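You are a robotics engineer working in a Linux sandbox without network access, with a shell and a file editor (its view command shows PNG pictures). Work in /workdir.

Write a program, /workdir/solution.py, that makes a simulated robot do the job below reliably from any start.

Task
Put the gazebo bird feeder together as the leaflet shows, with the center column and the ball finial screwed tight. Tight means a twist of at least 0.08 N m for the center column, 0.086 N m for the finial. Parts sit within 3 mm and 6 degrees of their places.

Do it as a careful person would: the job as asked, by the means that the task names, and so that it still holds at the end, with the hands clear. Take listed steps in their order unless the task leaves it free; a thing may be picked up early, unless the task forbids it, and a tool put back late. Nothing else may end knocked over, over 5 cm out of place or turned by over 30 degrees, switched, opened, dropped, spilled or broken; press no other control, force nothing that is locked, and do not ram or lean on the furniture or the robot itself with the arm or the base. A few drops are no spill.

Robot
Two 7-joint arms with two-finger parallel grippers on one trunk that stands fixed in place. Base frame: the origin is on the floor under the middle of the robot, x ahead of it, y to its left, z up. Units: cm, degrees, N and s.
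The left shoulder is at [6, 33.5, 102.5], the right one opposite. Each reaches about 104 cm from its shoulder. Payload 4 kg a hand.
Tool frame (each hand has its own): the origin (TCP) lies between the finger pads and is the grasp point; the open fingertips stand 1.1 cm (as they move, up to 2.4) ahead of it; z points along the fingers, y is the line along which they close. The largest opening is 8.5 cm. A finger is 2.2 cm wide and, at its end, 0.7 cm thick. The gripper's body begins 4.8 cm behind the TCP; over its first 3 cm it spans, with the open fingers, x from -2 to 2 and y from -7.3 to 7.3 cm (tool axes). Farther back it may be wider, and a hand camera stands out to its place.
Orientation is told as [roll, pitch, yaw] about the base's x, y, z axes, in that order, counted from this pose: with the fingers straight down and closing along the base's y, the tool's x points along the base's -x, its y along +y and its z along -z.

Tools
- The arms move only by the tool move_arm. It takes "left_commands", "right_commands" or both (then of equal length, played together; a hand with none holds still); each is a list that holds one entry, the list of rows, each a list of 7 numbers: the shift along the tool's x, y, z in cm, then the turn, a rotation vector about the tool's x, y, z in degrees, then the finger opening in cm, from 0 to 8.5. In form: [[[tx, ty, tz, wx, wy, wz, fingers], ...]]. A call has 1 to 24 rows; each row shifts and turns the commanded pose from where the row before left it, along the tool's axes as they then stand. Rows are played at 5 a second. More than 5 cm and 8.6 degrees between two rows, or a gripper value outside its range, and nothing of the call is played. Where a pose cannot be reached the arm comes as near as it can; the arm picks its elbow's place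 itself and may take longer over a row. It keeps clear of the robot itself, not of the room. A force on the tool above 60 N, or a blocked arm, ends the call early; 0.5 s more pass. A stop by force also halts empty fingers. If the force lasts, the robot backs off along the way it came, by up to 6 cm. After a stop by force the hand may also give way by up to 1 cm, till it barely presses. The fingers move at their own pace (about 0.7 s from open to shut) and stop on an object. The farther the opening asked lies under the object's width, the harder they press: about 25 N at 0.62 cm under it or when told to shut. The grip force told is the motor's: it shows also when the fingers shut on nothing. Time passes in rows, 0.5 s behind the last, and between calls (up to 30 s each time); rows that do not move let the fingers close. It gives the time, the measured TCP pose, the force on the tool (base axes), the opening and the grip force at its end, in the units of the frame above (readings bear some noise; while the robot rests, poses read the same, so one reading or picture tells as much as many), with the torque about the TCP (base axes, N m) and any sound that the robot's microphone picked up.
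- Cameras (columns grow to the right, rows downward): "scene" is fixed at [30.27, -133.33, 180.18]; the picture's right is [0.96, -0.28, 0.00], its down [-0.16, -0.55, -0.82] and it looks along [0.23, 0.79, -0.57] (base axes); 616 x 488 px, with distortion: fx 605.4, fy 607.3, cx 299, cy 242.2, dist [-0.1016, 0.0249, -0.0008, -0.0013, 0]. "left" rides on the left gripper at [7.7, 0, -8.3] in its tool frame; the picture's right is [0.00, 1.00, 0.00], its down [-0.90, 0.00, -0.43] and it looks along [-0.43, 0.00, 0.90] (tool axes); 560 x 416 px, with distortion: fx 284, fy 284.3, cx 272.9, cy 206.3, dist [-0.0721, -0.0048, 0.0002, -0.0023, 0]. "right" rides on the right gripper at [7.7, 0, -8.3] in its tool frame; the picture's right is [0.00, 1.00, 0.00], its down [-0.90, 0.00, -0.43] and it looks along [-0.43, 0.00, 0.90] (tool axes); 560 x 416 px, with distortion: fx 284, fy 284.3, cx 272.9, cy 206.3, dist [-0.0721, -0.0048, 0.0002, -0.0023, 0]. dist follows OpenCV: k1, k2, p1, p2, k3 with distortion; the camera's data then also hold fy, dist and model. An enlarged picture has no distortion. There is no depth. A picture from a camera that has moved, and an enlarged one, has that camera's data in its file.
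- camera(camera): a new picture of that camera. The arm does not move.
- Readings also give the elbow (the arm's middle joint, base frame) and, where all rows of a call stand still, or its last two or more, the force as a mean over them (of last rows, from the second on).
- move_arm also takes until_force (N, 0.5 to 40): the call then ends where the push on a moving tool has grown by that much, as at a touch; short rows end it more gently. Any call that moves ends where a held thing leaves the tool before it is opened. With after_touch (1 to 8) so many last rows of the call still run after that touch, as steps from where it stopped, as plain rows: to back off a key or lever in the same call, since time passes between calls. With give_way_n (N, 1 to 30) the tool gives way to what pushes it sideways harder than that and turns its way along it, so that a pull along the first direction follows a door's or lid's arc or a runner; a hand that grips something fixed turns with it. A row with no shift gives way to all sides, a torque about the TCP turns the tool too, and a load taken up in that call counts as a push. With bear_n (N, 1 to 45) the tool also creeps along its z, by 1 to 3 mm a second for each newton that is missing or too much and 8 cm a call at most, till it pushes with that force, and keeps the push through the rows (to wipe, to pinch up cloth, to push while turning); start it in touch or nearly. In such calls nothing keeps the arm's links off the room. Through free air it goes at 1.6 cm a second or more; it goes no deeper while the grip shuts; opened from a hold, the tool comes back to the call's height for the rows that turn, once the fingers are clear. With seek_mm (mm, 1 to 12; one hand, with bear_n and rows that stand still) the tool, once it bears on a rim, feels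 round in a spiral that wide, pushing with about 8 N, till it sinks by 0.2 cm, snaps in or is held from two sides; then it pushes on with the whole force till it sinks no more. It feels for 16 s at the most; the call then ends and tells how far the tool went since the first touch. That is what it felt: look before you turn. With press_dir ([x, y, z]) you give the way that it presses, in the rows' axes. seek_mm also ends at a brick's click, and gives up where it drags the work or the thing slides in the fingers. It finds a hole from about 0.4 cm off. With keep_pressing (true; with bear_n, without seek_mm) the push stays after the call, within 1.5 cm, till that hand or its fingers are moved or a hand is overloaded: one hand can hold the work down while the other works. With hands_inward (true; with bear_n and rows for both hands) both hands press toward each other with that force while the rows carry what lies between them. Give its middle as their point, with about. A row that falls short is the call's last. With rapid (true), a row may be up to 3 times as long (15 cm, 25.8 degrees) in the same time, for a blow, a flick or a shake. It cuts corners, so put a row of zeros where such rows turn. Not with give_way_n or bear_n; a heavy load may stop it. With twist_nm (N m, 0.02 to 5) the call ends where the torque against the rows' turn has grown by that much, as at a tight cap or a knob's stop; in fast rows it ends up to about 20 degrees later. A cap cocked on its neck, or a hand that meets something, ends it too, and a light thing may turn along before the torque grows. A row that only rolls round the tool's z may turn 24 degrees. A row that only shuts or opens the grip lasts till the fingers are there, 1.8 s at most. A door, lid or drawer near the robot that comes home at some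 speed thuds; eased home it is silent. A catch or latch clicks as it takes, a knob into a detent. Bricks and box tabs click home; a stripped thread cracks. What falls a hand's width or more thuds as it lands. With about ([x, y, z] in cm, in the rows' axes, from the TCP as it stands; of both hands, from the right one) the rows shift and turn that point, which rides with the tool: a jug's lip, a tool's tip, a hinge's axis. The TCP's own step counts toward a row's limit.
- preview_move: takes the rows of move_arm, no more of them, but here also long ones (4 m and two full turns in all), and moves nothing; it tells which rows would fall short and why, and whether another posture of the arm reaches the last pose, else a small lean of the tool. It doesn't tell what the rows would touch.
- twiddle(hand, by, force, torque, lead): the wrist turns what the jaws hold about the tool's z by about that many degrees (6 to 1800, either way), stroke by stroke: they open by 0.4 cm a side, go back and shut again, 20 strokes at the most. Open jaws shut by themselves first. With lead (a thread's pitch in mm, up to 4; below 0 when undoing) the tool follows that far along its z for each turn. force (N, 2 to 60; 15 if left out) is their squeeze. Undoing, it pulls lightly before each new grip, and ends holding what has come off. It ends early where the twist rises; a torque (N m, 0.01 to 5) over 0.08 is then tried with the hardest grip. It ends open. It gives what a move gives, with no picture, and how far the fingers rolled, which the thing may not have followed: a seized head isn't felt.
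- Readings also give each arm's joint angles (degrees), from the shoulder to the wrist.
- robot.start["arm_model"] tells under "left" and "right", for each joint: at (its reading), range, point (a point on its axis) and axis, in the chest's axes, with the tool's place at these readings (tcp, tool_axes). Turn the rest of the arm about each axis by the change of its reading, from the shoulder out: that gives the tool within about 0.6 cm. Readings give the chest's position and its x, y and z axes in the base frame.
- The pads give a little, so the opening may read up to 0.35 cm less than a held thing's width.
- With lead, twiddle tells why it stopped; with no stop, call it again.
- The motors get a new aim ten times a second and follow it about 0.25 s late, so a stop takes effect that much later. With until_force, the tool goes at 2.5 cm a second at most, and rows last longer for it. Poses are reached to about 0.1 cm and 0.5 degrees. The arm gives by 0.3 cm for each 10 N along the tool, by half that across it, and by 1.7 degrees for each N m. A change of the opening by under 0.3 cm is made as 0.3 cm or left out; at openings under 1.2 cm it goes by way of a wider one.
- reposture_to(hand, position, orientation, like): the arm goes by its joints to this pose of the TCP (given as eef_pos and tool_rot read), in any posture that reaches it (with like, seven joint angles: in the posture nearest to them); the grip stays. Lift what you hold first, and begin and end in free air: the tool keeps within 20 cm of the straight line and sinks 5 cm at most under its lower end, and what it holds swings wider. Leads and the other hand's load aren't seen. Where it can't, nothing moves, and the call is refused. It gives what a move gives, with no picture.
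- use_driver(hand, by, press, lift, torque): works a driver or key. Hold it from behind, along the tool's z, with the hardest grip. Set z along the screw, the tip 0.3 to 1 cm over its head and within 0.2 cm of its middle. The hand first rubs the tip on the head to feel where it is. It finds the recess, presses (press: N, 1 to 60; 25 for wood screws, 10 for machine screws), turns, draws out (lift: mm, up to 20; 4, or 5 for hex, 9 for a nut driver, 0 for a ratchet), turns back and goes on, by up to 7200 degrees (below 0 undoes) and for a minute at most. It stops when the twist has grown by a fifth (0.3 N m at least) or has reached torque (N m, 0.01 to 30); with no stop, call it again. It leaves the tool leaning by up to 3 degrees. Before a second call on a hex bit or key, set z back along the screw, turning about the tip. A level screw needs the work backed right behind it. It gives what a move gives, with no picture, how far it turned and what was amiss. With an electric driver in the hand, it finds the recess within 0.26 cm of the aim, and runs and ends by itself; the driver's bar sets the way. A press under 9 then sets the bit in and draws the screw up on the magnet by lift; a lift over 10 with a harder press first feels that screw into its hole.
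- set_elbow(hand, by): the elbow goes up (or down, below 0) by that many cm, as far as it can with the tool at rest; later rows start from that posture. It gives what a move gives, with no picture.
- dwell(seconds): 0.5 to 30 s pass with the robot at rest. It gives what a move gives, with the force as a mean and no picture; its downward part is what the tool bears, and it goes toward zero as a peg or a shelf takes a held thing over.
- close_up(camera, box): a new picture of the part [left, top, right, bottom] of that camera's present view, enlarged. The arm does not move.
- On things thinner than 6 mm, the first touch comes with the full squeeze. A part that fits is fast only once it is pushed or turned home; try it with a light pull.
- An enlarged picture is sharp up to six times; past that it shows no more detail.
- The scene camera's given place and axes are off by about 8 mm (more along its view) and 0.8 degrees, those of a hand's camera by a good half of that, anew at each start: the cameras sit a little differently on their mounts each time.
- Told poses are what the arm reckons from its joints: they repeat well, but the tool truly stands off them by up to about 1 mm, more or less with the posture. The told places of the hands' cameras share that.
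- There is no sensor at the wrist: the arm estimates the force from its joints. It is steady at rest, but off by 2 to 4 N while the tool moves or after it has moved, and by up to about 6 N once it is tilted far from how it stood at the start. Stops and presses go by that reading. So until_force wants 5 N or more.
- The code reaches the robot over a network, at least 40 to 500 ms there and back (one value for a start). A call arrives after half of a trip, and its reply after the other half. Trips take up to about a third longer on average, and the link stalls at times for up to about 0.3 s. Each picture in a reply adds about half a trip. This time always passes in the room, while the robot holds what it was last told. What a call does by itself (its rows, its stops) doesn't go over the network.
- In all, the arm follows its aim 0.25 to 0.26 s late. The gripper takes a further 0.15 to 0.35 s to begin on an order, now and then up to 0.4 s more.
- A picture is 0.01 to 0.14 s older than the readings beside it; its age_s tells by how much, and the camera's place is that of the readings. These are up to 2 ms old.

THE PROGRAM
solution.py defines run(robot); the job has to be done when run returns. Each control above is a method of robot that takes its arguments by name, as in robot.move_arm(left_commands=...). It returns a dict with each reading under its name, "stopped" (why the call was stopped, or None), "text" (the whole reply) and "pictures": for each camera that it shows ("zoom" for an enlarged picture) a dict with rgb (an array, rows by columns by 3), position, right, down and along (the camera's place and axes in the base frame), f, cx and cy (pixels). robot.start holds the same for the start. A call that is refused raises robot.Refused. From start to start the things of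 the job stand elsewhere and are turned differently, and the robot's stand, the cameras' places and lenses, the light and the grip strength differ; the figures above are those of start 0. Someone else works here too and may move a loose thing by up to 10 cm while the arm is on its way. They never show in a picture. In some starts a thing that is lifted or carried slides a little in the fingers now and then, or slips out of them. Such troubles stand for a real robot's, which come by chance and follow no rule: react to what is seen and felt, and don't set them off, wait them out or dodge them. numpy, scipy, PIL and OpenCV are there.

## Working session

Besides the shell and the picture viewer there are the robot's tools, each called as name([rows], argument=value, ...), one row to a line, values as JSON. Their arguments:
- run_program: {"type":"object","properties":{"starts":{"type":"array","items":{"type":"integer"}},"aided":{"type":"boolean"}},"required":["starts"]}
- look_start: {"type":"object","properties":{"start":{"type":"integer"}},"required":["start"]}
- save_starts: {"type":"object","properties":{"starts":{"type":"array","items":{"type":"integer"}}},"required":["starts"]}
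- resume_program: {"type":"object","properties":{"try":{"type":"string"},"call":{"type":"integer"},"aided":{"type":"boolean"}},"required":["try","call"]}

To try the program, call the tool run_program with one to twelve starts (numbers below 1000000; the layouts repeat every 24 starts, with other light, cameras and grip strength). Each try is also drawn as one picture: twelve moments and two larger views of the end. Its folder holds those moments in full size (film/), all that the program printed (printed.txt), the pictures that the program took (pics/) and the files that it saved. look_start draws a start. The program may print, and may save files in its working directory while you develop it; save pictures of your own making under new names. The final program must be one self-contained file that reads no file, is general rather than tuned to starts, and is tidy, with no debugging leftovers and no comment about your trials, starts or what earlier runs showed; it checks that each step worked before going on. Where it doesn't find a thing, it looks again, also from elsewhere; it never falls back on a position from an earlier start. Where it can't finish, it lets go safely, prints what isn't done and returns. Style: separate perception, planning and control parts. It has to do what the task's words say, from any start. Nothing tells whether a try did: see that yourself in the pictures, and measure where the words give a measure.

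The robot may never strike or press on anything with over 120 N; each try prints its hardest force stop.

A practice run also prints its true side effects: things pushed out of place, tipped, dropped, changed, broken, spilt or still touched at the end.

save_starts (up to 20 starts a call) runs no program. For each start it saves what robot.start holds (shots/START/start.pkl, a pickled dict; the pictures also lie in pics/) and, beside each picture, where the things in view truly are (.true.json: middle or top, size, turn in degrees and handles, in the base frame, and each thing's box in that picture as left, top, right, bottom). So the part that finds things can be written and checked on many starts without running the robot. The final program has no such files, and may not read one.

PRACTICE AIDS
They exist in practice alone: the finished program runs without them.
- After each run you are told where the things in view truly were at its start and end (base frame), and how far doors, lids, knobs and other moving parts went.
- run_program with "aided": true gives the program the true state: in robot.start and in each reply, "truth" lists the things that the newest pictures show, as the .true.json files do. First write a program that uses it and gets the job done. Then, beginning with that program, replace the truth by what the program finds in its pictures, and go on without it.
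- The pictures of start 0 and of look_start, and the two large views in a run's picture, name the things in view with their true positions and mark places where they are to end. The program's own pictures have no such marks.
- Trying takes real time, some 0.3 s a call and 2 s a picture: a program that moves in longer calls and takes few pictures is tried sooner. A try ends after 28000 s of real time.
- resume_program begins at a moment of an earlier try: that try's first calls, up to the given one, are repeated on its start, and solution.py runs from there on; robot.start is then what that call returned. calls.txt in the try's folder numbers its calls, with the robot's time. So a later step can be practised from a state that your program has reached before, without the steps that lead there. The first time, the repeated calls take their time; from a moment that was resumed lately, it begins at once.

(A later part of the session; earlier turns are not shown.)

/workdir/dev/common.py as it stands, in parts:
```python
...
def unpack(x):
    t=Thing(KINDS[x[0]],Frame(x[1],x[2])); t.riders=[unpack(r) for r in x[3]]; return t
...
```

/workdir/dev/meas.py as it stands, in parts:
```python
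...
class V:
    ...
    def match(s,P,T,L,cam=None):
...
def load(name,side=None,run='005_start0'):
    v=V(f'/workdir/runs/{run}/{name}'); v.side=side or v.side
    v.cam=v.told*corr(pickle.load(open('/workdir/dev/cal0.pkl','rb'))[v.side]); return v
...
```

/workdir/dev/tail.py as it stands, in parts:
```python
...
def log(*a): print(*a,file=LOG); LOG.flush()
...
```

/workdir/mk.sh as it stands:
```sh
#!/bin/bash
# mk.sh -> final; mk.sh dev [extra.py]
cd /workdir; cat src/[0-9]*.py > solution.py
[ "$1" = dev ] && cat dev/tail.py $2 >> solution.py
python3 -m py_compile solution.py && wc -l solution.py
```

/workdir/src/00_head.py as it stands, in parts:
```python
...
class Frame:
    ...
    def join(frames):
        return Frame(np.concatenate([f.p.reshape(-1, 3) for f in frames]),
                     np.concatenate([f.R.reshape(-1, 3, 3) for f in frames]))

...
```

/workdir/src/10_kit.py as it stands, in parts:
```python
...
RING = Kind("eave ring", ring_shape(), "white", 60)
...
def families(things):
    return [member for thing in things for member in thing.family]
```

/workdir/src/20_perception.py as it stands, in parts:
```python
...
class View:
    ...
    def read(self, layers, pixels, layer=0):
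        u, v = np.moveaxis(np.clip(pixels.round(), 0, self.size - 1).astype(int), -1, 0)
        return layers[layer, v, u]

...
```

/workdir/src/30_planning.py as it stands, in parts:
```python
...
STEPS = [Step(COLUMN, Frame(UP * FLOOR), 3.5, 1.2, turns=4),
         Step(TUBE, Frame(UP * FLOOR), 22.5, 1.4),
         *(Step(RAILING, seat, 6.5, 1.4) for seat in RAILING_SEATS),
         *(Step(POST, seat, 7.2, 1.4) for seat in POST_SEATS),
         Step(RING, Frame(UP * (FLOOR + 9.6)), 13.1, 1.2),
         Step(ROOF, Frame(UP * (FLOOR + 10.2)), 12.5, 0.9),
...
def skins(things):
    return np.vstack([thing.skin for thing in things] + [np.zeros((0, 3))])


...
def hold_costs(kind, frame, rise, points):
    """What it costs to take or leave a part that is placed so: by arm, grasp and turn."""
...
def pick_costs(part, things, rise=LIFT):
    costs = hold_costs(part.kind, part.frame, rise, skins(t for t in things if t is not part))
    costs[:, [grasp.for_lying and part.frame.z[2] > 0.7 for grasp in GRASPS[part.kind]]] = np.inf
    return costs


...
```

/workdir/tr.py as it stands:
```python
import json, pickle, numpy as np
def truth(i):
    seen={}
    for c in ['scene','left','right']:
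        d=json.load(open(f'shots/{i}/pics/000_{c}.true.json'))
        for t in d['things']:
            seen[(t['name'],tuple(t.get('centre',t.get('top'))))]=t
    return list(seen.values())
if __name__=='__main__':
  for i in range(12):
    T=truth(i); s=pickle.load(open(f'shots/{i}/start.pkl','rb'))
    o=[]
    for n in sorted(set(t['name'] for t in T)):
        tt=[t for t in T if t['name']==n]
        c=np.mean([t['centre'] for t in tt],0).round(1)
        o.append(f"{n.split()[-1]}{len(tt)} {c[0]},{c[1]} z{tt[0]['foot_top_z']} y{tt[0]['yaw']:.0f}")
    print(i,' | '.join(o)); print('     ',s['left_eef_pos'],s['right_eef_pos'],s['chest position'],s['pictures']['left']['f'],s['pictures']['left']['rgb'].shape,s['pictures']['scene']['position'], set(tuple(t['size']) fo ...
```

```bash
cd /workdir; cat dev/common.py; cat dev/st.py; cat dev/t_plan.py; ls dev
```

```text
import os; os.environ['OMP_NUM_THREADS']='1'; os.environ['OPENBLAS_NUM_THREADS']='1'
import glob,pickle,time,sys
for fn in sorted(glob.glob('/workdir/src/[0-8]*.py')): exec(compile(open(fn).read(),fn,'exec'))
from PIL import Image
np.set_printoptions(precision=2,suppress=True,linewidth=200)
def hands_of(r):
    return [Thing(hand_kind(round(min(8.5,r[s+'_grip_width']),1)),Frame(r[s+'_eef_pos'],Rotation.from_euler('xyz',r[s+'_tool_rot'],degrees=True).as_matrix()@np.diag([-1.,1,-1]))) for s in('left','right')]
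def overlay(views,members,things,out='/workdir/m1.png',cols=3,scale=1):
    ims=[]
    for v in views:
        P,T=v.edges_of(members,things); im=cv2.resize(np.clip(v.rgb,0,255).astype(np.uint8),None,fx=scale,fy=scale,interpolation=cv2.INTER_CUBIC)
        if len(P):
            _,off,st,noise=v.nearest_edges(P,T,0.1); ok=(abs(off)<2.2*noise)&(st>.15)&(v.edginess(P,T,.1)>.1)
            for u,o in zip((v.project(P)[0]+.5)*scale-.5,ok): cv2.circle(im,(int(u[0]*16),int(u[1]*16)),10,(0,255,255) if o else (255,0,0),-1,cv2.LINE_AA,4)
        ims.append(Image.fromarray(im))
    W=max(m.width for m in ims);H=max(m.height for m in ims); cols=min(cols,len(ims))
    o=Image.new('RGB',(W*cols,H*((len(ims)+cols-1)//cols)))
    for i,m in enumerate(ims): o.paste(m,((i%cols)*W,(i//cols)*H))
    o.save(out)
TRUE={'base':'feeder base','eave ring':'eave ring','roof':'shingle roof','seed tube':'seed tube','post':'gazebo post','railing':'gazebo railing'}
def err(t,truth):
    c=[x for x in truth if x['name']==TRUE.get(t.kind.name)]
    if not c: return None
    x=min(c,key=lambda x:length(np.array(x['centre'])-t.middle)); return np.r_[(t.frame.p-x['centre'])[:2],wrap(t.frame.yaw-x['yaw'],t.kind.period) if t.kind.period else 0]
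KINDS={k.name:k for k in (BASE,COLUMN,TUBE,RAILING,POST,RING,ROOF,FINIAL,RAILING_RACK,POST_RACK)}
def unpack(x):
    t=Thing(KINDS[x[0]],Frame(x[1],x[2])); t.riders=[unpack(r) for r in x[3]]; return t
def load_view(fn,mounts=None):
    d=pickle.load(open(fn,'rb')); p=dict(d['pic']); p['rgb']=cv2.imdecode(p['rgb'],-1)
    v=View(p,d['side'],mounts or d['mounts'],hands_of(d['reading'])); v.data=d
    return v,[unpack(x) for x in d['world']]
# st.py state.pkl extra.py : dev build with a saved job state
import sys,subprocess,pickle
open('/tmp/extra_full.py','w').write('STATE=pickle.loads(%r)\n'%open(sys.argv[1],'rb').read()+(open(sys.argv[2]).read() if len(sys.argv)>2 else 'def RESUME(job):\n    restore(job,STATE); job.assemble()\n'))
subprocess.run(['/workdir/mk.sh','dev','/tmp/extra_full.py'])
exec(open('/workdir/dev/common.py').read())
sys.path.insert(0,'/workdir'); os.chdir('/workdir')
from tr import truth
def layout(i,rng):
    T=truth(i); W=[]
    def one(n): return [t for t in T if t['name']==n]
    for k in (BASE,RING,ROOF,TUBE):
        t=one(TRUE[k.name]); 
        if not t: return None
        t=t[0]; W.append(Thing(k,Frame.upright((*t['centre'][:2],74),t['yaw'])))
    for k,n in ((RAILING_RACK,'gazebo railing'),(POST_RACK,'gazebo post')):
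        t=one(n); W.append(Thing(k,Frame.upright((*np.mean([x['centre'] for x in t],0)[:2],74),t[0]['yaw'])))
    P=skins(families(W))
    while True:
        f=Thing(FINIAL,Frame.upright((rng.uniform(50,74),rng.uniform(-14,26),74),rng.uniform(0,360))*FINIAL.rests[0])
        if clearance(FINIAL.shape,f.frame[None],P)[0]>2.5: return W+[f]
def ang(f):
    a,r,p=Rotation.from_matrix(f.R@FINGERS_DOWN).as_euler('ZXY',degrees=True); return f'{a:.0f}/{-p:.0f}'
def simulate(W,route=True):
    base=W[0]; t0=time.time(); p=plan_site(base,STEPS,families(W)); o=[f'base {base.frame.p[:2]}']
    if p: base.move(p.place*p.pick.inverse()); o.append(f'-> {base.frame.p[:2]} {p.side[0]} {ang(p.pick)} {p.cost:.1f}')
    o.append(f'({time.time()-t0:.0f}s)'); at={s:parked(s) for s in SIDES}
    for st in STEPS:
        parts=[t for t in families(W) if t.kind is st.kind and t not in base.family]
        p=plan_transfer(parts,base.frame*st.seat,st.entry,families(W))
        if p is None: o.append(f'**{st.kind.name} FAIL**'); part=parts[0]
        else:
            part=p.part; txt=f'{st.kind.name.split()[-1][:3]} {p.side[0]} {ang(p.pick)}>{ang(p.place)} {p.cost:.1f}'
            if route:
                other=[s for s in SIDES if s!=p.side][0]; at[other]=parked(other); H=[Thing(hand_kind(8.5),at[other])]
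                r1=plan_route(p.side,at[p.side],p.pick*STAND_OFF,[(hand_kind(p.grasp.opening).shape,Frame())],families(W)+H)
                r2=plan_route(p.side,p.pick.shifted(UP*LIFT),p.place.shifted(UP*st.entry),[(hand_kind(round(p.grasp.width,1)).shape,Frame()),(part.kind.shape,p.pick.inverse()*part.frame)],[t for t in families(W) if t is not part]+H)
                at[p.side]=p.place*STAND_OFF; txt+=' '+''.join('**NOROUTE**' if r is None else str(len(r)) for r in (r1,r2))
            o.append(txt)
        for t in W:
            if part in t.riders: t.riders.remove(part)
        if part in W: W.remove(part)
        part.frame=base.frame*st.seat; base.riders.append(part)
        if st.screwed:
            s=plan_strokes(part,families(W)); o.append('**SCREW FAIL**' if s is None else f'screw {s[0][0]} {ang(s[2])} {s[3]}')
    return ' | '.join(o)+f' ({time.time()-t0:.0f}s)'
if __name__=='__main__':
  for i in map(int,sys.argv[1:]):
    W=layout(i%12,np.random.default_rng(i))
    if W: print(i,simulate(W),flush=True)
cal0.pkl
common.py
ins.py
m_base.py
m_base2.py
m_parts.py
m_parts2.py
meas.py
ov.py
st.py
t_cal.py
t_find.py
t_find2.py
t_plan.py
t_rail.py
t_why.py
tail.py
```

```bash
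cd /workdir; cat > dev/slides.py <<'E'
import sys,re,numpy as np
for run in sys.argv[1:]:
    ctx=''
    tries={}
    for l in open(f'/workdir/runs/{run}/log.txt'):
        if l.startswith('#'): ctx=l.split()[1]; call=l.split('| call')[1].split()[0]
        if l.startswith('# insert'): key=call
        m=re.match(r'  track (.*?) \[.*moved \[(.*?)\] \[(.*?)\] sup (.*?\])',l)
        if m:
            d=np.array(m[2].split(),float); r=np.array(m[3].split(),float)
            if np.linalg.norm(d)>0.3 or np.linalg.norm(r)>2.5: print(run,call,ctx,m[1],d,r,m[4])
        m=re.match(r'  TRY (.*?) \[',l)
        if m: tries.setdefault((key,m[1]),0); tries[key,m[1]]+=1
    print(run,' '.join(f'{k[1].split()[-1][:3]}{v}' for k,v in tries.items()))
E
python3 dev/slides.py 020_start{1,2,4,5,6,9} | cut -c1-170; cat dev/t_why.py
```

```text
020_start1 133 inspect base [-1.06  0.92  0.01] [-0.  -0.  23.6] ['0.88/319', '0.91/449']
020_start1 151 inspect base [ 0.76 -0.75  0.01] [-0.  -0.  -0.6] ['0.91/326', '0.87/487']
020_start1 151 inspect center column [ 0.   -0.01 -0.35] [ 0.1  0.1 -0. ] ['0.94/18', '0.92/117']
020_start1 169 inspect base [ 0.78 -0.79  0.01] [-0.  -0.  -6.8] ['0.95/332', '0.89/495']
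020_start1 187 inspect base [-0.63  0.69 -0.02] [ -0.   -0.  -25.5] ['0.86/320', '0.90/482']
020_start1 777 inspect base [0.71 0.22 0.06] [ 0. -0. -4.] ['0.96/239', '0.68/846']
020_start1 777 inspect finial [-0.07 -0.12 -0.5 ] [-1.7  0.1 -2.3] ['0.77/62', '0.71/65']
020_start1 799 inspect base [-0.61  0.15  0.02] [ -0.    0.  -15.8] ['1.00/224', '0.68/893']
020_start1 799 inspect finial [ 0.16 -0.26 -0.14] [-4.5 -2.8  2.6] ['0.97/63', '0.64/56']
020_start1 col1 tub1 rai1 rai1 rai1 rai1 rai1 rai1 pos1 pos1 pos1 pos1 pos1 pos1 rin1 roo1 fin1
020_start2 126 inspect base [ 0.09 -0.27 -0.02] [ -0.   -0.  -19.5] ['0.94/431', '0.96/492']
020_start2 126 inspect center column [-0.    0.   -0.37] [ 0.1 -0.1  0. ] ['0.89/18', '0.86/134']
020_start2 148 inspect base [ 0.09 -0.27 -0.01] [-0.  -0.   9.2] ['0.95/436', '0.95/515']
020_start2 655 inspect base [-1.25 -0.48  0.04] [ 0.   0.  -6.3] ['0.94/236', '0.80/889']
020_start2 655 inspect finial [-0.    0.03 -0.41] [-0.2  0.  -0. ] ['0.79/58', '0.77/65']
020_start2 677 inspect base [ 0.33 -0.11 -0.  ] [-0.   0.  -1.6] ['0.99/240', '0.75/849']
020_start2 699 inspect base [-0.33  0.92 -0.01] [  0.   -0.  -25.3] ['0.97/196', '0.79/831']
020_start2 721 inspect base [ 0.06 -0.44  0.03] [-0.  -0.   2.1] ['0.95/238', '0.80/829']
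020_start2 col1 tub1 rai1 rai1 rai1 rai1 rai1 rai1 pos1 pos1 pos1 pos1 pos1 pos1 rin1 roo1 fin2
020_start4 128 inspect base [-0.57  0.19 -0.03] [-0.  -0.   8.4] ['0.86/339', '0.94/402']
020_start4 128 inspect center column [ 0.   -0.   -0.42] [-0.1 -0.1 -0. ] ['1.00/18', '0.94/120']
020_start4 146 inspect base [ 0.65 -0.37  0.01] [ -0.   -0.  -22.5] ['0.92/365', '0.91/444']
020_start4 164 inspect base [ 0.36 -0.24 -0.01] [ -0.   -0.  -30.3] ['0.90/361', '0.94/440']
020_start4 216 take railing rack [-0.13  0.35  0.  ] [ 0.   0.  -0.1] ['0.99/227']
020_start4 249 take railing rack [ 0.13 -0.33 -0.01] [-0. -0.  0.] ['1.00/183']
020_start4 275 take railing rack [-0.14  0.31 -0.  ] [ 0.  0. -0.] ['1.00/188']
020_start4 679 inspect finial [-0.01 -0.02 -0.44] [-0.1 -0.2  0. ] ['0.81/64', '0.65/65']
020_start4 723 inspect base [ 0.17 -0.17  0.02] [-0.   0.   5.2] ['0.96/241', '0.78/891']
020_start4 col1 tub1 rai1 rai2 rai1 rai1 rai1 rai1 pos1 pos1 pos1 pos1 pos1 pos1 rin1 roo1 fin1
020_start5 122 inspect base [ 0.01  0.68 -0.01] [ 0.   0.  26.7] ['0.99/408', '0.99/514']
020_start5 140 inspect base [-0.02 -0.32 -0.01] [-0.   0.   9.6] ['0.95/425', '0.96/494']
020_start5 158 inspect base [-0.03  0.56 -0.01] [-0.  -0.  11.7] ['0.95/423', '0.99/513']
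020_start5 176 inspect base [ 0.   -0.36  0.  ] [  0.   -0.  -17.1] ['0.96/421', '0.99/529']
020_start5 194 insert seed tube [ 0.01  0.   -0.56] [-1.3 -3.1 -0. ] ['0.96/76', '0.84/55']
020_start5 317 insert railing [ 0.29  0.51 -0.8 ] [ 7.2 -3.2 -0. ] ['0.85/27', '0.80/45']
020_start5 col1 tub1 rai2 rai2 rai1 rai1 rai1 rai1 pos1 pos1 pos1 pos1 pos1 pos1
020_start6 117 inspect base [-0.04  1.46 -0.05] [ 0.   0.  -9.5] ['0.82/309', '0.94/486']
020_start6 135 inspect base [-0.1   0.77  0.  ] [  0.   -0.  -11.7] ['0.83/336', '0.97/490']
020_start6 135 inspect center column [ 0.13  0.26 -0.45] [ 0.9 -0.4  0.1] ['1.00/18', '0.94/133']
020_start6 153 inspect base [-0.18  1.61  0.  ] [ 0.  -0.  -4.1] ['0.80/314', '0.95/511']
020_start6 171 inspect base [ 0.02  1.24 -0.01] [-0.   0.  19.2] ['0.81/328', '0.93/513']
020_start6 189 inspect base [-0.11 -1.16  0.  ] [-0.  -0.  29.6] ['0.89/383', '0.92/490']
020_start6 746 inspect base [ 0.4  -0.57  0.02] [-0.   0.  -2.5] ['0.90/227', '0.86/926']
020_start6 746 inspect finial [-0.01  0.06 -0.43] [-0.2  0.2 -0. ] ['0.68/63', '0.74/65']
020_start6 764 inspect base [ 0.71 -0.39  0.02] [-0.  -0.  -5.2] ['0.94/218', '0.88/913']
020_start6 782 inspect base [ 0.   -0.83  0.02] [-0.  0. 19.] ['0.95/233', '0.85/899']
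020_start6 800 inspect base [ 0.59 -1.15  0.  ] [ -0.   -0.  -26.2] ['0.94/215', '0.64/909']
020_start6 col1 tub8 rai1 rai1 rai2 rai1 rai1 rai1 pos1 pos1 pos1 pos1 pos1 pos1 rin1 roo1 fin1
020_start9 58 insert base [-0.05 -0.46 -0.09] [-0.   0.  -2.5] ['0.92/284', '0.90/461']
020_start9 67 inspect center column [ 0.06 -0.19 -0.29] [-0.6  0.   2. ] ['0.89/18', '0.90/123']
020_start9 137 inspect base [ 0.77 -0.44  0.01] [ 0.   0.  -0.6] ['0.95/375', '0.89/483']
020_start9 137 inspect center column [ 0.09 -0.18 -0.51] [-0.6 -0.1 -0.2] ['0.83/18', '0.82/122']
020_start9 159 inspect base [ 0.09  0.14 -0.03] [ -0.   -0.  -16.1] ['0.89/351', '0.94/464']
020_start9 566 take finial [ 0.81 -0.27 -0.06] [-0.   0.   0.1] ['0.89/64']
020_start9 693 inspect finial [-0.04 -0.08 -0.46] [-0.1  0.1 -0. ] ['0.84/63', '0.73/66']
020_start9 745 inspect base [ 0.12 -0.04  0.  ] [-0.   0.  -2.7] ['0.96/237', '0.77/875']
020_start9 col1 tub1 rai2 rai1 rai1 rai1 rai1 rai1 pos1 pos1 pos1 pos1 pos1 pos1 rin1 roo1 fin1
__name__='x'; exec(open('/workdir/dev/t_plan.py').read())
_pt=plan_transfer
def plan_transfer(parts,goal,rise,things):
    p=_pt(parts,goal,rise,things)
    if p is None:
        k=parts[0].kind; print(k.name,parts[0].frame.p,bearing(parts[0].frame.z),goal.p,goal.yaw)
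        print(' place',hold_costs(k,goal,rise,skins(t for t in things if [t]!=parts)).min(2).round(1))
        print(' place free',hold_costs(k,goal,rise,skins([])).min(2).round(1))
        print(' pick',pick_costs(parts[0],things).min(2).round(1)); print(' pick free',pick_costs(parts[0],[]).min(2).round(1))
    return p
for i in map(int,sys.argv[1:]):
    W=layout(i%12,np.random.default_rng(i)); print([(t.kind.name,t.frame.p[:2].round()) for t in W]); print(simulate(W,False))
```

```bash
cd /workdir; cat > /tmp/ring.py <<'E'
exec(open('/workdir/dev/common.py').read())
S=pickle.load(open('/workdir/runs/020_start5/s0604.pkl','rb')); W=[unpack(x) for x in S['world']]
for t in W: print(t.kind.name,t.frame.p,round(float(t.frame.yaw)),len(t.riders))
things=families(W); ring=next(t for t in W if t.kind is RING); base=W[0]; st=STEPS[-3]
pc=pick_costs(ring,things); hc=hold_costs(RING,base.frame*st.seat,st.entry,skins(t for t in things if t is not ring))
print(pc.min(2)); print(hc.min(2))
E
python3 /tmp/ring.py
```

```text
base [61.65  5.61 73.86] 65 14
eave ring [ 73.9  -31.29  73.88] 33 0
roof [84.59 35.59 73.93] 9 0
railing rack [ 56.8  -19.36  73.87] 103 0
post rack [56.47 27.41 73.89] -79 0
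finial [68.   44.01 74.  ] 0 0
[[inf inf inf inf inf inf inf inf inf inf inf inf inf inf inf inf inf inf inf inf inf inf inf inf]
 [inf inf inf inf inf inf inf inf inf inf inf inf inf inf inf inf inf inf inf inf inf inf inf inf]]
[[ inf  inf 1.51 1.62 2.27 2.13 1.56 1.94 0.85 0.99 1.37 1.23  inf  inf 1.47 1.55 2.18 1.97 1.69 2.07 0.56 0.64 0.93 0.75]
 [ inf  inf 1.51 1.93 2.33 2.48 1.75 3.3  0.67 0.98 0.99 1.14  inf  inf 1.44 1.88 2.21 2.36 1.92 2.92 0.79 1.11 1.2  1.35]]
```

```bash
cd /workdir; for s in 1 2 4 5 6 9; do echo "== $s"; grep -h "INSPECT center\|INSPECT finial" runs/020_start$s/log.txt | cut -c11-80; done; n=$(grep -n "# screw" runs/020_start6/log.txt | head -1 | cut -d: -f1); sed -n "$n,$((n+120))p" runs/020_start6/log.txt | grep -v look | cut -c1-200 | sed 's/ q \[.*\] t/ t/' | head -95
```

```text
== 1
center column [-0.05, -0.01, 0.511] [-0.   0.3 -0. ]
center column [-0.039, 0.005, 0.415] [ 0.1  0.4 -0. ]
center column [-0.006, -0.006, 0.062] [ 0.1  0.  -0. ]
center column [-0.02, -0.007, -0.004] [0.1 0.1 0. ]
center column [-0.018, -0.006, 0.054] [0.1 0.2 0. ]
finial [-0.032, 0.013, 0.574] [-0.2  0.2 -0. ]
finial [-0.086, -0.11, 0.076] [-1.7  0.4 -2.3]
== 2
center column [-0.001, 0.005, 0.545] [ 0.  -0.1 -0. ]
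center column [-0.002, 0.006, 0.18] [ 0.1 -0.1  0. ]
center column [0.013, -0.005, 0.15] [-0.1 -0.1  0. ]
finial [-0.007, 0.067, 0.45] [-0.1 -0.  -0. ]
finial [0.006, 0.03, 0.038] [-0.2  0.1 -0. ]
finial [-0.016, -0.041, -0.056] [ 0.2 -0.1 -0. ]
finial [0.006, -0.026, -0.118] [ 0.  -0.2  0. ]
finial [-0.065, 0.025, -0.152] [ 0.1 -0.1 -0. ]
== 4
center column [0.004, -0.005, 0.451] [-0.1 -0.  -0. ]
center column [0.002, -0.004, 0.035] [-0.1  0.  -0. ]
center column [0.001, -0.008, -0.009] [-0.  0. -0.]
center column [0.017, 0.009, 0.053] [ 0.  -0.1  0. ]
finial [-0.034, -0.004, 0.499] [-0.3 -0.3 -0. ]
finial [-0.007, -0.02, 0.061] [-0.1 -0.2  0. ]
finial [-0.013, -0.03, -0.049] [-0.1 -0.3  0. ]
finial [-0.053, -0.026, -0.06] [ 0.1 -0.1 -0. ]
== 5
center column [-0.003, 0.003, 0.55] [ 0.2 -0.2  0. ]
center column [-0.002, 0.012, 0.459] [ 0.  -0.2 -0. ]
center column [0.0, -0.001, 0.176] [-0.  -0.4  0. ]
center column [-0.0, -0.004, 0.087] [-0.  -0.1  0. ]
center column [-0.0, 0.003, 0.159] [ 0.  -0.2 -0. ]
== 6
center column [0.006, 0.006, 0.568] [-0. -0.  0.]
center column [-0.0, 0.009, 0.623] [0. 0. 0.]
center column [0.23, 0.177, 0.177] [ 0.6 -0.7  0.1]
center column [0.009, 0.004, 0.131] [ 0.  -0.1 -0. ]
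center column [0.011, -0.018, -0.027] [-0.1 -0.1  0. ]
center column [0.003, -0.011, -0.011] [-0.1 -0.  -0. ]
finial [0.032, 0.04, 0.441] [0.1 0.1 0. ]
finial [0.056, 0.029, 0.012] [0.1 0.3 0. ]
finial [0.03, 0.032, -0.114] [0. 0. 0.]
finial [0.052, 0.009, -0.207] [-0.   0.1 -0. ]
finial [-0.032, 0.02, -0.22] [ 0.1 -0.1 -0. ]
== 9
center column [0.021, -0.198, 0.325] [-0.6  0.1  2. ]
center column [0.054, -0.198, -0.186] [-0.6 -0.  -0.2]
center column [-0.008, -0.015, -0.068] [-0.1  0.1 -0. ]
finial [-0.017, -0.092, 0.471] [-0.  0.  0.]
finial [-0.011, -0.094, 0.008] [-0.1  0.1 -0. ]
finial [-0.02, -0.089, -0.112] [-0.1  0.   0. ]
finial [-0.021, -0.056, -0.131] [-0.1 -0.1  0. ]
# screw | call 65 real 207
66    l 10r [68.72 14.57 99.62] -90/30.1/0.3 F [ 0. -2.  0.] Tz 0.18 g 3.16 0 t 175.4  
67    l set_elbow [68.8  14.52 99.69] -90/30.0/0.3 F [ 0. -3.  2.] Tz 0.1 g 3.16 0 t 177.0  [('left hand out of reach, approached as far as the arm can', 'row 1')]
# inspect | call 67 real 210
  track base [68.73 10.88 73.96] yaw 47.7 lean [-0. -0.] moved [-0.06  0.07 -0.04] [ 0. -0.  0.] sup ['0.83/350', '0.98/447'] ERR [-0.07 -0.02 -0.04] yaw 0.7 truetilt 0
  track center column [68.73 10.89 75.72] yaw 47.7 lean [-0.  0.] moved [-0.    0.01  0.  ] [-0. -0.  0.] sup ['0.94/18', '0.87/136'] 
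  INSPECT center column [0.006, 0.006, 0.568] [-0. -0.  0.]
70    l 10r [68.64 12.3  95.7 ] -90/30.1/0.2 F [ 3. -1. -1.] Tz -0.18 g 3.16 0 t 180.6  
71    l 4r [68.73 11.45 94.06] -90/29.9/-0.3 F [ 2. -2.  2.] Tz -0.07 g 3.16 0 t 182.0  
72    l 2r [68.77 11.12 93.64] -90/30.0/0.3 F [ 3. -4. -0.] Tz -0.07 g 3.16 0 t 183.0  
73    l 19r [68.43 10.75 93.51] 45/29.7/0.2 F [ 2. -4. -3.] Tz 0.44 g 3.16 0 t 187.4  
74    l 1r [68.52 10.71 93.49] 45/29.7/0.2 F [ 2. -2.  0.] Tz 0.14 g 1.59 23 t 188.6  
75    l 18r [68.62 11.21 93.36] -90/30.1/-0.3 F [-1. -4. -2.] Tz 0.07 g 1.59 23 t 192.9  
76    l 1r [68.66 11.2  93.26] -90/30.2/0.0 F [-1. -2.  0.] Tz 0.19 g 3.16 0 t 194.1  
77    l 19r [68.56 10.77 93.58] 45/30.0/0.4 F [ 2. -3.  1.] Tz 0.26 g 3.16 0 t 198.5  
78    l 1r [68.43 10.7  93.6 ] 45/30.1/0.3 F [-0. -2. -0.] Tz 0.4 g 1.59 23 t 199.9  
79    l 18r [68.52 11.08 93.48] -90/30.1/-0.2 F [-2. -3.  3.] Tz 0.15 g 1.59 23 t 204.1  
80    l 1r [68.64 11.14 93.36] -90/30.1/-0.2 F [ 2. -1.  2.] Tz 0.09 g 3.16 0 t 205.3  
81    l 19r [68.55 10.69 93.62] 45/30.1/-0.1 F [ 0. -3. -2.] Tz 0.23 g 3.16 0 t 209.7  
82    l 1r [68.51 10.72 93.63] 45/30.1/0.0 F [ 0. -5. -1.] Tz 0.36 g 1.59 22 t 211.2  
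83    l 18r [68.6  11.01 93.52] -90/30.0/-0.3 F [ 1. -3.  3.] Tz -0.16 g 1.56 23 t 215.4  
84    l 1r [68.74 11.12 93.4 ] -90/30.0/-0.3 F [ 2. -2. -1.] Tz 0.07 g 3.25 0 t 217.0  
85    l 19r [68.51 10.75 93.5 ] 45/30.4/-0.1 F [ 1. -2. -1.] Tz 0.23 g 3.25 0 t 221.4  
86    l 1r [68.46 10.79 93.5 ] 45/30.4/0.1 F [-0. -2. -1.] Tz 0.28 g 1.59 23 t 223.0  
87    l 18r [68.58 11.19 93.39] -90/29.8/-0.1 F [-2. -3.  2.] Tz 0.24 g 1.59 23 t 227.2  
88    l 1r [68.67 11.18 93.37] -90/29.9/0.3 F [-1. -2.  2.] Tz 0.13 g 3.16 0 t 228.4  
89    l 19r [68.49 10.7  93.55] 45/29.9/0.1 F [ 3. -2.  0.] Tz 0.39 g 3.16 0 t 232.8  
90    l 1r [68.44 10.76 93.48] 45/29.9/0.2 F [-1.  0.  0.] Tz 0.25 g 1.59 23 t 234.0  
91    l 18r [68.58 11.23 93.43] -90/29.9/-0.3 F [-2.  0.  2.] Tz 0.04 g 1.56 23 t 238.2  
92    l 1r [68.54 11.25 93.41] -90/30.0/-0.1 F [ 0. -2.  1.] Tz 0.05 g 3.16 0 t 239.9  
93    l 19r [68.6  10.64 93.5 ] 45/30.0/0.0 F [ 1. -3.  1.] Tz 0.23 g 3.16 0 t 244.3  
94    l 1r [68.61 10.68 93.46] 45/29.9/0.3 F [-2. -2.  3.] Tz 0.23 g 1.56 23 t 245.7  
95    l 18r [68.77 11.02 93.29] -90/29.9/0.0 F [ 1. -4.  0.] Tz -0.07 g 1.56 23 t 250.1  
96    l 1r [68.77 11.01 93.29] -90/29.8/0.0 F [ 1. -4.  0.] Tz -0.09 g 3.16 0 t 251.3  
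97    l 19r [68.5  10.76 93.58] 45/30.0/-0.3 F [ 1. -3.  1.] Tz 0.03 g 3.16 0 t 255.7  
98    l 1r [68.52 10.72 93.56] 45/30.0/-0.3 F [ 3. -5.  1.] Tz 0.27 g 1.56 23 t 256.9  
99    l 18r [68.71 11.17 93.46] -90/30.1/0.0 F [ 0. -2.  2.] Tz -0.02 g 1.56 23 t 261.1  
100    l 1r [68.73 11.17 93.35] -90/30.1/0.0 F [ 0. -4. -1.] Tz 0.0 g 3.16 0 t 262.5  
101    l 19r [68.51 10.68 93.54] 45/30.0/-0.3 F [ 1. -3. -2.] Tz 0.29 g 3.16 0 t 267.0  
102    l 1r [68.51 10.71 93.55] 45/30.0/-0.3 F [ 2. -4. -1.] Tz 0.32 g 1.56 23 t 268.4  
103    l 18r [68.67 11.11 93.46] -90/30.1/0.0 F [-0. -1.  3.] Tz 0.09 g 1.56 23 t 272.6  
104    l 1r [68.65 11.12 93.37] -90/30.1/0.0 F [ 1. -3. -1.] Tz -0.12 g 3.16 0 t 273.8  
105    l 19r [68.55 10.75 93.67] 45/30.2/-0.2 F [-0. -4. -1.] Tz 0.33 g 3.16 0 t 278.2  
106    l 1r [68.55 10.75 93.49] 45/30.2/-0.1 F [ 3. -4. -1.] Tz 0.43 g 1.56 22 t 279.4  
107    l 18r [68.68 11.23 93.4 ] -90/29.9/0.1 F [ 1. -2.  1.] Tz 0.06 g 1.56 23 t 283.8  
108    l 1r [68.63 11.14 93.42] -90/30.0/0.1 F [ 1. -2.  1.] Tz -0.02 g 3.2 0 t 285.0  
109    l 19r [68.57 10.8  93.48] 45/30.1/-0.2 F [-0. -3.  1.] Tz 0.24 g 3.2 0 t 289.4  
110    l 1r [68.52 10.83 93.41] 45/30.1/0.2 F [-0. -1.  1.] Tz 0.32 g 1.56 23 t 290.6  
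111    l 18r [68.71 11.18 93.31] -90/30.0/0.1 F [ 1. -2.  0.] Tz 0.1 g 1.59 23 t 295.6  
112    l 1r [68.71 11.19 93.32] -90/29.9/0.1 F [ 1. -2. -1.] Tz 0.07 g 3.16 0 t 297.5  
113    l 19r [68.56 10.67 93.56] 45/29.8/0.2 F [ 2. -4.  0.] Tz 0.36 g 3.2 1 t 302.0  
114    l 1r [68.6  10.79 93.49] 45/29.8/0.2 F [ 1. -4.  1.] Tz 0.38 g 1.52 23 t 304.1  
115    l 18r [68.73 11.24 93.39] -90/30.0/-0.1 F [-1. -1.  0.] Tz 0.32 g 1.52 23 t 308.5  
116    l 1r [68.68 11.14 93.36] -90/30.0/-0.1 F [-0. -4.  1.] Tz 0.18 g 3.2 0 t 310.5  
117    l 8r [68.69 14.67 99.49] -90/30.0/0.0 F [ 0. -1. -1.] Tz 0.07 g 3.2 0 t 312.8  
# inspect | call 117 real 349
  track base [68.69 12.34 73.9 ] yaw 38.2 lean [-0. -0.] moved [-0.04  1.46 -0.05] [ 0.   0.  -9.5] sup ['0.82/309', '0.94/486'] ERR [-0.11  0.04 -0.1 ] yaw 0.2 truetilt 0
  track center column [68.68 12.34 75.73] yaw 38.2 lean [0. 0.] moved [-0.01  0.01  0.06] [-0.  0.  0.] sup ['1.00/18', '0.83/135'] 
  INSPECT center column [-0.0, 0.009, 0.623] [0. 0. 0.]
120    l 8r [68.68 13.79 95.58] -90/30.0/-0.1 F [-0. -3.  1.] Tz 0.12 g 3.2 0 t 315.9  
121    l 4r [68.7  12.88 94.09] -90/30.0/-0.2 F [ 1. -2.  1.] Tz 0.03 g 3.2 0 t 317.3  
122    l 2r [68.65 12.64 93.62] -90/30.0/-0.1 F [ 0. -2.  0.] Tz 0.07 g 3.2 0 t 318.3  
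123    l 19r [68.52 12.1  93.51] 45/30.3/-0.3 F [ 2. -3. -1.] Tz 0.36 g 3.2 0 t 322.8  
124    l 1r [68.55 12.12 93.49] 45/30.3/-0.2 F [ 2. -4. -0.] Tz 0.45 g 1.59 23 t 324.1  
125    l 18r [68.63 12.67 93.36] -90/30.2/0.2 F [ 0. -4.  2.] Tz 0.22 g 1.52 23 t 328.4  
126    l 1r [68.68 12.61 93.31] -90/30.2/0.2 F [ 1. -2.  0.] Tz 0.23 g 3.2 0 t 329.6  
127    l 19r [68.5  12.17 93.61] 45/30.0/0.1 F [ 1. -2. -1.] Tz 0.19 g 3.2 0 t 333.9  
128    l 1r [68.39 12.37 93.61] 45/30.1/0.3 F [-2. -2.  2.] Tz 0.45 g 1.56 23 t 335.2  
129    l 18r [68.64 12.63 93.38] -90/29.7/0.1 F [ 1. -1.  1.] Tz 0.13 g 1.59 23 t 339.4  
130    l 1r [68.64 12.62 93.38] -90/29.7/0.1 F [ 2. -1.  1.] Tz -0.01 g 3.16 0 t 340.8  
131    l 19r [68.46 12.11 93.64] 45/30.0/0.1 F [ 2. -5. -0.] Tz 0.37 g 3.2 1 t 345.2  
132    l 1r [68.48 12.13 93.64] 45/30.0/0.1 F [ 0. -4. -1.] Tz 0.25 g 1.56 23 t 347.4  
133    l 18r [68.62 12.5  93.37] -90/30.1/0.0 F [-1. -2.  2.] Tz 0.12 g 1.56 23 t 351.7  
134    l 1r [68.66 12.62 93.42] -90/30.1/0.1 F [ 1. -2. -1.] Tz 0.01 g 3.2 0 t 353.9  
135    l 8r [68.63 16.17 99.42] -90/30.1/0.1 F [ 1. -3. -0.] Tz -0.11 g 3.2 0 t 356.2  
# inspect | call 135 real 390
  track base [68.58 13.11 73.91] yaw 26.5 lean [-0. -0.] moved [-0.1   0.77  0.  ] [  0.   -0.  -11.7] sup ['0.83/336', '0.97/490'] ERR [-0.02  0.01 -0.09] yaw 0.5 truetilt 0
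  track center column [68.71 13.37 75.28] yaw 26.6 lean [-0.4 -0.9] moved [ 0.13  0.26 -0.45] [ 0.9 -0.4  0.1] sup ['1.00/18', '0.94/133'] 
  INSPECT center column [0.23, 0.177, 0.177] [ 0.6 -0.7  0.1]
138    l 9r [68.53 14.49 95.24] -90/30.1/0.0 F [ 1. -2.  2.] Tz -0.02 g 3.2 0 t 359.5  
139    l 4r [68.6  13.7  93.63] -90/30.1/0.0 F [ 2. -2.  1.] Tz 0.07 g 3.2 0 t 360.9  
140    l 2r [68.61 13.32 93.12] -90/30.1/0.1 F [ 1. -2.  1.] Tz 0.04 g 3.2 0 t 361.9  
141    l 19r [68.35 13.01 93.11] 45/29.9/0.1 F [ 2. -3.  2.] Tz 0.15 g 3.2 0 t 366.3  
142    l 1r [68.35 12.91 93.13] 45/29.9/0.0 F [ 2. -4.  2.] Tz 0.12 g 1.59 23 t 367.7  
143    l 18r [68.39 13.43 92.99] -90/29.5/-0.3 F [-1. -1.  2.] Tz 0.11 g 1.56 23 t 371.9  
144    l 1r [68.48 13.41 92.88] -90/29.5/-0.3 F [ 1. -2.  1.] Tz 0.01 g 3.2 0 t 373.3  
145    l 19r [68.33 12.88 93.18] 45/29.8/-0.3 F [-0. -0.  2.] Tz 0.0 g 3.2 0 t 377.8  
146    l 1r [68.39 13.1  93.09] 45/29.7/-0.3 F [ 1. -3. -0.] Tz 0.27 g 1.59 22 t 379.9  
147    l 18r [68.54 13.33 92.99] -90/30.3/-0.1 F [ 0. -3. -2.] Tz -0.02 g 1.59 23 t 384.2  
148    l 1r [68.54 13.33 92.98] -90/30.4/-0.1 F [ 2. -3.  1.] Tz -0.09 g 3.16 0 t 386.4  
149    l 19r [68.38 13.   93.09] 45/30.1/-0.3 F [ 2. -2. -1.] Tz 0.12 g 3.16 0 t 390.8  
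150    l 1r [68.43 12.92 93.13] 45/30.1/-0.5 F [ 3. -5.  1.] Tz 0.27 g 1.56 23 t 392.0  
151    l 18r [68.46 13.47 92.87] -90/30.0/0.1 F [-0. -1. -0.] Tz 0.08 g 1.52 23 t 396.2  
152    l 1r [68.47 13.46 92.88] -90/30.0/0.1 F [ 0. -1.  0.] Tz 0.04 g 3.2 0 t 397.4  
153    l 8r [68.51 16.94 99.02] -90/30.0/0.1 F [-0. -3. -0.] Tz 0.17 g 3.2 0 t 399.6  
```

```bash
cd /workdir; grep -il "crack\|thud\|click\|sound\|heard" runs/020_*/*.txt; cat > /tmp/yaw.py <<'E'
import re,pickle,sys
for s in (1,2,4,5,6,9):
    L=open(f'/workdir/runs/020_start{s}/log.txt').read().split('\n'); print('==',s); last=None;strokes=0
    for l in L:
        m=re.match(r'(\d+)\s+look',l)
        if m: last=int(m[1])
        if 'INSPECT center' in l or 'INSPECT finial' in l:
            T=[t for n in (last-1,last) for t in (pickle.load(open(f'/workdir/runs/020_start{s}/v{n:04d}.pkl','rb'))['truth'] or [])]
            b=[t for t in T if t['name']=='feeder base']; r=[t for t in T if t['name']=='shingle roof']
            print(last,l[10:62],[(t['centre'],t['yaw']) for t in b[:1]+(r[:1] if 'finial' in l else [])])
print(T[0], {t['name'] for t in T})
E
python3 /tmp/yaw.py; cat runs/020_start2/printed.txt | tail; ls runs/020_start2 | grep -v pkl
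```

```text
== 1
85 center column [-0.05, -0.01, 0.511] [-0.   0.3 -0. ] [([66.0, -4.4, 75.3], -158.0)]
135 center column [-0.039, 0.005, 0.415] [ 0.1  0.4 -0.  [([65.0, -3.4, 75.3], 105.0)]
153 center column [-0.006, -0.006, 0.062] [ 0.1  0.  -0. [([65.7, -4.2, 75.3], -75.0)]
171 center column [-0.02, -0.007, -0.004] [0.1 0.1 0. ] [([66.5, -5.0, 75.3], -142.0)]
189 center column [-0.018, -0.006, 0.054] [0.1 0.2 0. ] [([65.9, -4.3, 75.3], 132.0)]
701 finial [-0.032, 0.013, 0.574] [-0.2  0.2 -0. ] [([65.9, -4.3, 75.3], 132.0), ([66.0, -4.3, 90.1], 13.0)]
779 finial [-0.086, -0.11, 0.076] [-1.7  0.4 -2.3] [([66.6, -4.0, 75.3], 128.0), ([66.7, -4.1, 90.1], 9.0)]
== 2
66 center column [-0.001, 0.005, 0.545] [ 0.  -0.1 -0.  [([64.7, 5.5, 75.3], -86.0)]
128 center column [-0.002, 0.006, 0.18] [ 0.1 -0.1  0. ] [([64.8, 5.2, 75.3], 135.0)]
150 center column [0.013, -0.005, 0.15] [-0.1 -0.1  0. ] [([64.9, 5.0, 75.3], 24.0)]
579 finial [-0.007, 0.067, 0.45] [-0.1 -0.  -0. ] [([64.9, 4.9, 75.3], 24.0), ([64.9, 4.9, 90.1], 84.0)]
657 finial [0.006, 0.03, 0.038] [-0.2  0.1 -0. ] [([63.6, 4.4, 75.3], 18.0), ([63.7, 4.5, 90.1], 78.0)]
679 finial [-0.016, -0.041, -0.056] [ 0.2 -0.1 -0. ] [([64.0, 4.2, 75.3], 16.0), ([64.0, 4.3, 90.1], 76.0)]
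701 finial [0.006, -0.026, -0.118] [ 0.  -0.2  0. ] [([63.7, 5.1, 75.3], -9.0), ([63.7, 5.2, 90.1], 51.0)]
723 finial [-0.065, 0.025, -0.152] [ 0.1 -0.1 -0. ] [([63.7, 4.8, 75.3], -67.0), ([63.7, 4.8, 90.1], -7.0)]
== 4
76 center column [0.004, -0.005, 0.451] [-0.1 -0.  -0.  [([67.0, 0.2, 75.3], -84.0)]
130 center column [0.002, -0.004, 0.035] [-0.1  0.  -0.  [([66.4, 0.3, 75.3], -136.0)]
148 center column [0.001, -0.008, -0.009] [-0.  0. -0.] [([67.0, 0.0, 75.3], 81.0)]
166 center column [0.017, 0.009, 0.053] [ 0.  -0.1  0. ] [([67.4, -0.2, 75.3], -69.0)]
595 finial [-0.034, -0.004, 0.499] [-0.3 -0.3 -0. ] [([67.4, -0.2, 75.3], -69.0), ([67.5, -0.2, 90.1], 51.0)]
681 finial [-0.007, -0.02, 0.061] [-0.1 -0.2  0. ] [([67.6, -0.4, 75.3], -68.0), ([67.7, -0.3, 90.1], 51.0)]
703 finial [-0.013, -0.03, -0.049] [-0.1 -0.3  0. ] [([67.8, -0.2, 75.3], -70.0), ([67.8, -0.2, 90.1], 49.0)]
725 finial [-0.053, -0.026, -0.06] [ 0.1 -0.1 -0. ] [([68.0, -0.4, 75.3], -125.0), ([68.0, -0.4, 90.1], -5.0)]
== 5
70 center column [-0.003, 0.003, 0.55] [ 0.2 -0.2  0. ] [([61.7, 5.1, 75.3], -26.0)]
124 center column [-0.002, 0.012, 0.459] [ 0.  -0.2 -0.  [([61.7, 5.8, 75.3], -119.0)]
142 center column [0.0, -0.001, 0.176] [-0.  -0.4  0. ] [([61.7, 5.5, 75.3], -169.0)]
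160 center column [-0.0, -0.004, 0.087] [-0.  -0.1  0. ] [([61.6, 6.0, 75.3], 142.0)]
178 center column [-0.0, 0.003, 0.159] [ 0.  -0.2 -0. ] [([61.6, 5.7, 75.3], 5.0)]
== 6
69 center column [0.006, 0.006, 0.568] [-0. -0.  0.] [([68.8, 10.9, 75.3], 167.0)]
119 center column [-0.0, 0.009, 0.623] [0. 0. 0.] [([68.8, 12.3, 75.3], 38.0)]
137 center column [0.23, 0.177, 0.177] [ 0.6 -0.7  0.1] [([68.6, 13.1, 75.3], -154.0)]
155 center column [0.009, 0.004, 0.131] [ 0.  -0.1 -0. ] [([68.5, 14.7, 75.3], 82.0)]
173 center column [0.011, -0.018, -0.027] [-0.1 -0.1  0. [([68.5, 15.9, 75.3], -19.0)]
191 center column [0.003, -0.011, -0.011] [-0.1 -0.  -0. [([68.4, 14.8, 75.3], -109.0)]
682 finial [0.032, 0.04, 0.441] [0.1 0.1 0. ] [([68.4, 14.7, 75.3], -109.0), ([68.3, 14.6, 90.1], -109.0)]
748 finial [0.056, 0.029, 0.012] [0.1 0.3 0. ] [([68.8, 14.2, 75.3], -112.0), ([68.8, 14.1, 90.1], -112.0)]
766 finial [0.03, 0.032, -0.114] [0. 0. 0.] [([69.5, 13.8, 75.3], -117.0), ([69.5, 13.7, 90.1], -117.0)]
784 finial [0.052, 0.009, -0.207] [-0.   0.1 -0. ] [([69.5, 12.9, 75.3], 142.0), ([69.5, 12.9, 90.1], 142.0)]
802 finial [-0.032, 0.02, -0.22] [ 0.1 -0.1 -0. ] [([70.0, 11.6, 75.3], 56.0), ([70.0, 11.6, 90.1], 56.0)]
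== 9
69 center column [0.021, -0.198, 0.325] [-0.6  0.1  2.  [([73.8, -7.6, 75.3], -169.0)]
139 center column [0.054, -0.198, -0.186] [-0.6 -0.  -0. [([74.6, -8.1, 75.3], 130.0)]
161 center column [-0.008, -0.015, -0.068] [-0.1  0.1 -0 [([74.7, -7.9, 75.3], 54.0)]
593 finial [-0.017, -0.092, 0.471] [-0.  0.  0.] [([72.8, -10.1, 75.3], 40.0), ([72.8, -10.1, 90.1], 40.0)]
695 finial [-0.011, -0.094, 0.008] [-0.1  0.1 -0. ] [([72.8, -10.1, 75.3], 40.0), ([72.8, -10.1, 90.1], 39.0)]
721 finial [-0.02, -0.089, -0.112] [-0.1  0.   0. ] [([72.8, -10.1, 75.3], 40.0), ([72.9, -10.1, 90.1], 39.0)]
747 finial [-0.021, -0.056, -0.131] [-0.1 -0.1  0. ] [([72.9, -10.1, 75.3], 37.0), ([73.0, -10.0, 90.1], 36.0)]
{'name': 'feeder base', 'centre': [72.9, -10.1, 75.3], 'size': [20.0, 17.3, 2.6], 'yaw': 37.0, 'tilt': 0, 'foot_top_z': [74.0, 76.6]} {'eave ring', 'gazebo railing', 'feeder base', 'shingle roof', 'seed tube', 'gazebo post'}
The bird feeder is put together.
calls.txt
film
film.png
log.txt
pics
printed.txt
solution.py
```

```bash
cd /workdir; grep -E "^7(0[4-9]|2[0-9]|3[0-9]) " runs/020_start1/log.txt | cut -c1-200; head -3 runs/020_start1/calls.txt; sed -n 729,733p runs/020_start1/calls.txt | cut -c1-600
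```

```text
704    r 2r [65.76 -4.15 99.13] -30/30.0/0.0 F [ 3.  0. -4.] Tz -0.22 g 4.83 0 q [ 40  43   4  61  27  66 -76] t 1683.5  
705    r 15r [65.88 -4.78 99.06] 75/30.1/0.1 F [ 1.  2. -3.] Tz -0.04 g 4.83 0 q [-10  50 -53  64  17  59  45] t 1687.5  
706    r 1r [65.84 -4.75 99.05] 75/30.1/0.1 F [ 2.  2. -2.] Tz 0.04 g 3.08 19 q [-10  50 -53  65  17  59  45] t 1688.9  
707    r 14r [65.54 -4.09 99.02] -30/30.3/0.3 F [-0.  2. -0.] Tz -0.24 g 3.08 19 q [ 41  42   5  62  27  65 -77] t 1692.8  
708    r 1r [65.53 -4.17 98.88] -30/30.1/0.3 F [ 2.  0. -3.] Tz -0.31 g 4.83 0 q [ 41  42   5  62  27  65 -77] t 1694.2  
709    r 15r [65.97 -4.78 99.01] 75/29.9/0.1 F [ 0.  2. -2.] Tz 0.0 g 4.79 0 q [ -9  50 -51  64  16  59  46] t 1698.1  
720    r 1r [65.56 -4.08 98.89] -30/29.8/-0.4 F [ 1.  2. -2.] Tz -0.29 g 4.83 0 q [ 42  43   9  61  23  66 -74] t 1728.1  
721    r 15r [65.91 -4.86 99.16] 75/30.5/-0.3 F [ 1.  2. -2.] Tz 0.02 g 4.83 0 q [ -9  49 -50  65  14  58  47] t 1731.9  
722    r 1r [65.83 -4.8  99.15] 75/30.4/-0.2 F [-2.  1. -2.] Tz 0.07 g 3.08 19 q [ -9  49 -50  65  14  58  47] t 1734.1  
723    r 14r [65.59 -4.04 99.12] -30/30.2/0.5 F [-2.  4. -4.] Tz -0.25 g 3.08 19 q [ 42  42   9  62  24  64 -75] t 1737.7  
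724    r 1r [65.57 -4.02 99.1 ] -30/30.3/0.5 F [ 3.  2. -3.] Tz -0.39 g 4.83 0 q [ 43  42   9  62  24  65 -75] t 1739.4  
725    r 15r [65.95 -5.03 98.94] 76/29.9/0.0 F [-0.  2. -3.] Tz 0.0 g 4.83 0 q [ -8  49 -48  64  12  59  48] t 1743.2  
726    r 1r [65.87 -5.   98.87] 75/29.8/0.2 F [-2.  1. -2.] Tz 0.13 g 3.01 19 q [ -8  49 -48  64  12  59  48] t 1745.3  
727    r 14r [65.53 -4.08 98.93] -30/30.1/0.2 F [-2.  4. -0.] Tz -0.14 g 3.01 20 q [ 43  42  10  63  23  64 -74] t 1749.0  
728    r 1r [65.42 -3.96 98.85] -30/30.2/0.1 F [ 0.  2. -4.] Tz -0.27 g 4.79 0 q [ 43  42  10  63  23  64 -74] t 1751.4  
729    r 15r [66.12 -5.29 99.  ] 75/29.5/0.3 F [ 2.  2. -2.] Tz 0.1 g 4.79 0 q [ -8  48 -47  63  11  60  49] t 1755.2  
730    r 1r [65.93 -5.14 98.92] 75/29.6/0.3 F [-1.  2. -3.] Tz 0.18 g 3.08 19 q [ -8  48 -47  64  11  59  49] t 1756.7  
731    r 14r [65.77 -4.26 99.08] -30/29.5/0.0 F [-4.  6.  1.] Tz -0.14 g 3.08 19 q [ 43  43  11  61  21  65 -73] t 1760.3  
732    r 1r [65.65 -4.03 99.06] -30/29.5/-0.1 F [ 2.  3. -2.] Tz -0.43 g 4.83 0 q [ 43  43  11  61  21  66 -73] t 1762.7  
733    r 15r [66.12 -5.45 98.8 ] 75/29.6/-0.2 F [0. 2. 0.] Tz -0.08 g 4.83 0 q [ -8  48 -46  65  11  58  49] t 1766.5  
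734    r 1r [65.94 -5.34 98.79] 75/29.5/-0.2 F [-2.  1. -2.] Tz 0.03 g 3.08 20 q [ -8  48 -46  65  11  58  49] t 1768.6  
735    r 14r [65.72 -4.42 99.01] -30/30.4/0.2 F [-2.  4.  0.] Tz -0.2 g 3.08 20 q [ 44  42  13  63  21  64 -73] t 1772.2  
736    r 1r [65.66 -4.23 98.99] -30/30.5/0.0 F [ 2.  3. -3.] Tz -0.27 g 4.83 0 q [ 44  42  13  62  21  64 -73] t 1774.6  
737    r 15r [66.09 -5.42 98.67] 75/30.1/0.3 F [ 2.  2. -2.] Tz 0.03 g 4.79 0 q [ -8  48 -46  65  10  58  50] t 1778.4  
738    r 1r [65.95 -5.33 98.64] 75/30.1/0.5 F [-1.  3. -2.] Tz 0.0 g 3.01 19 q [ -8  48 -46  65   9  58  50] t 1780.5  
739    r 14r [65.57 -4.29 98.88] -30/29.8/0.3 F [-1.  5.  3.] Tz -0.38 g 3.01 19 q [ 44  42  13  63  20  64 -72] t 1784.1  
1 0.9 s move_arm
2 13.3 s reposture_to
3 15.1 s move_arm
729 1755.2 s move_arm
730 1756.7 s move_arm
731 1760.3 s move_arm
732 1762.7 s move_arm
733 1766.5 s move_arm
```

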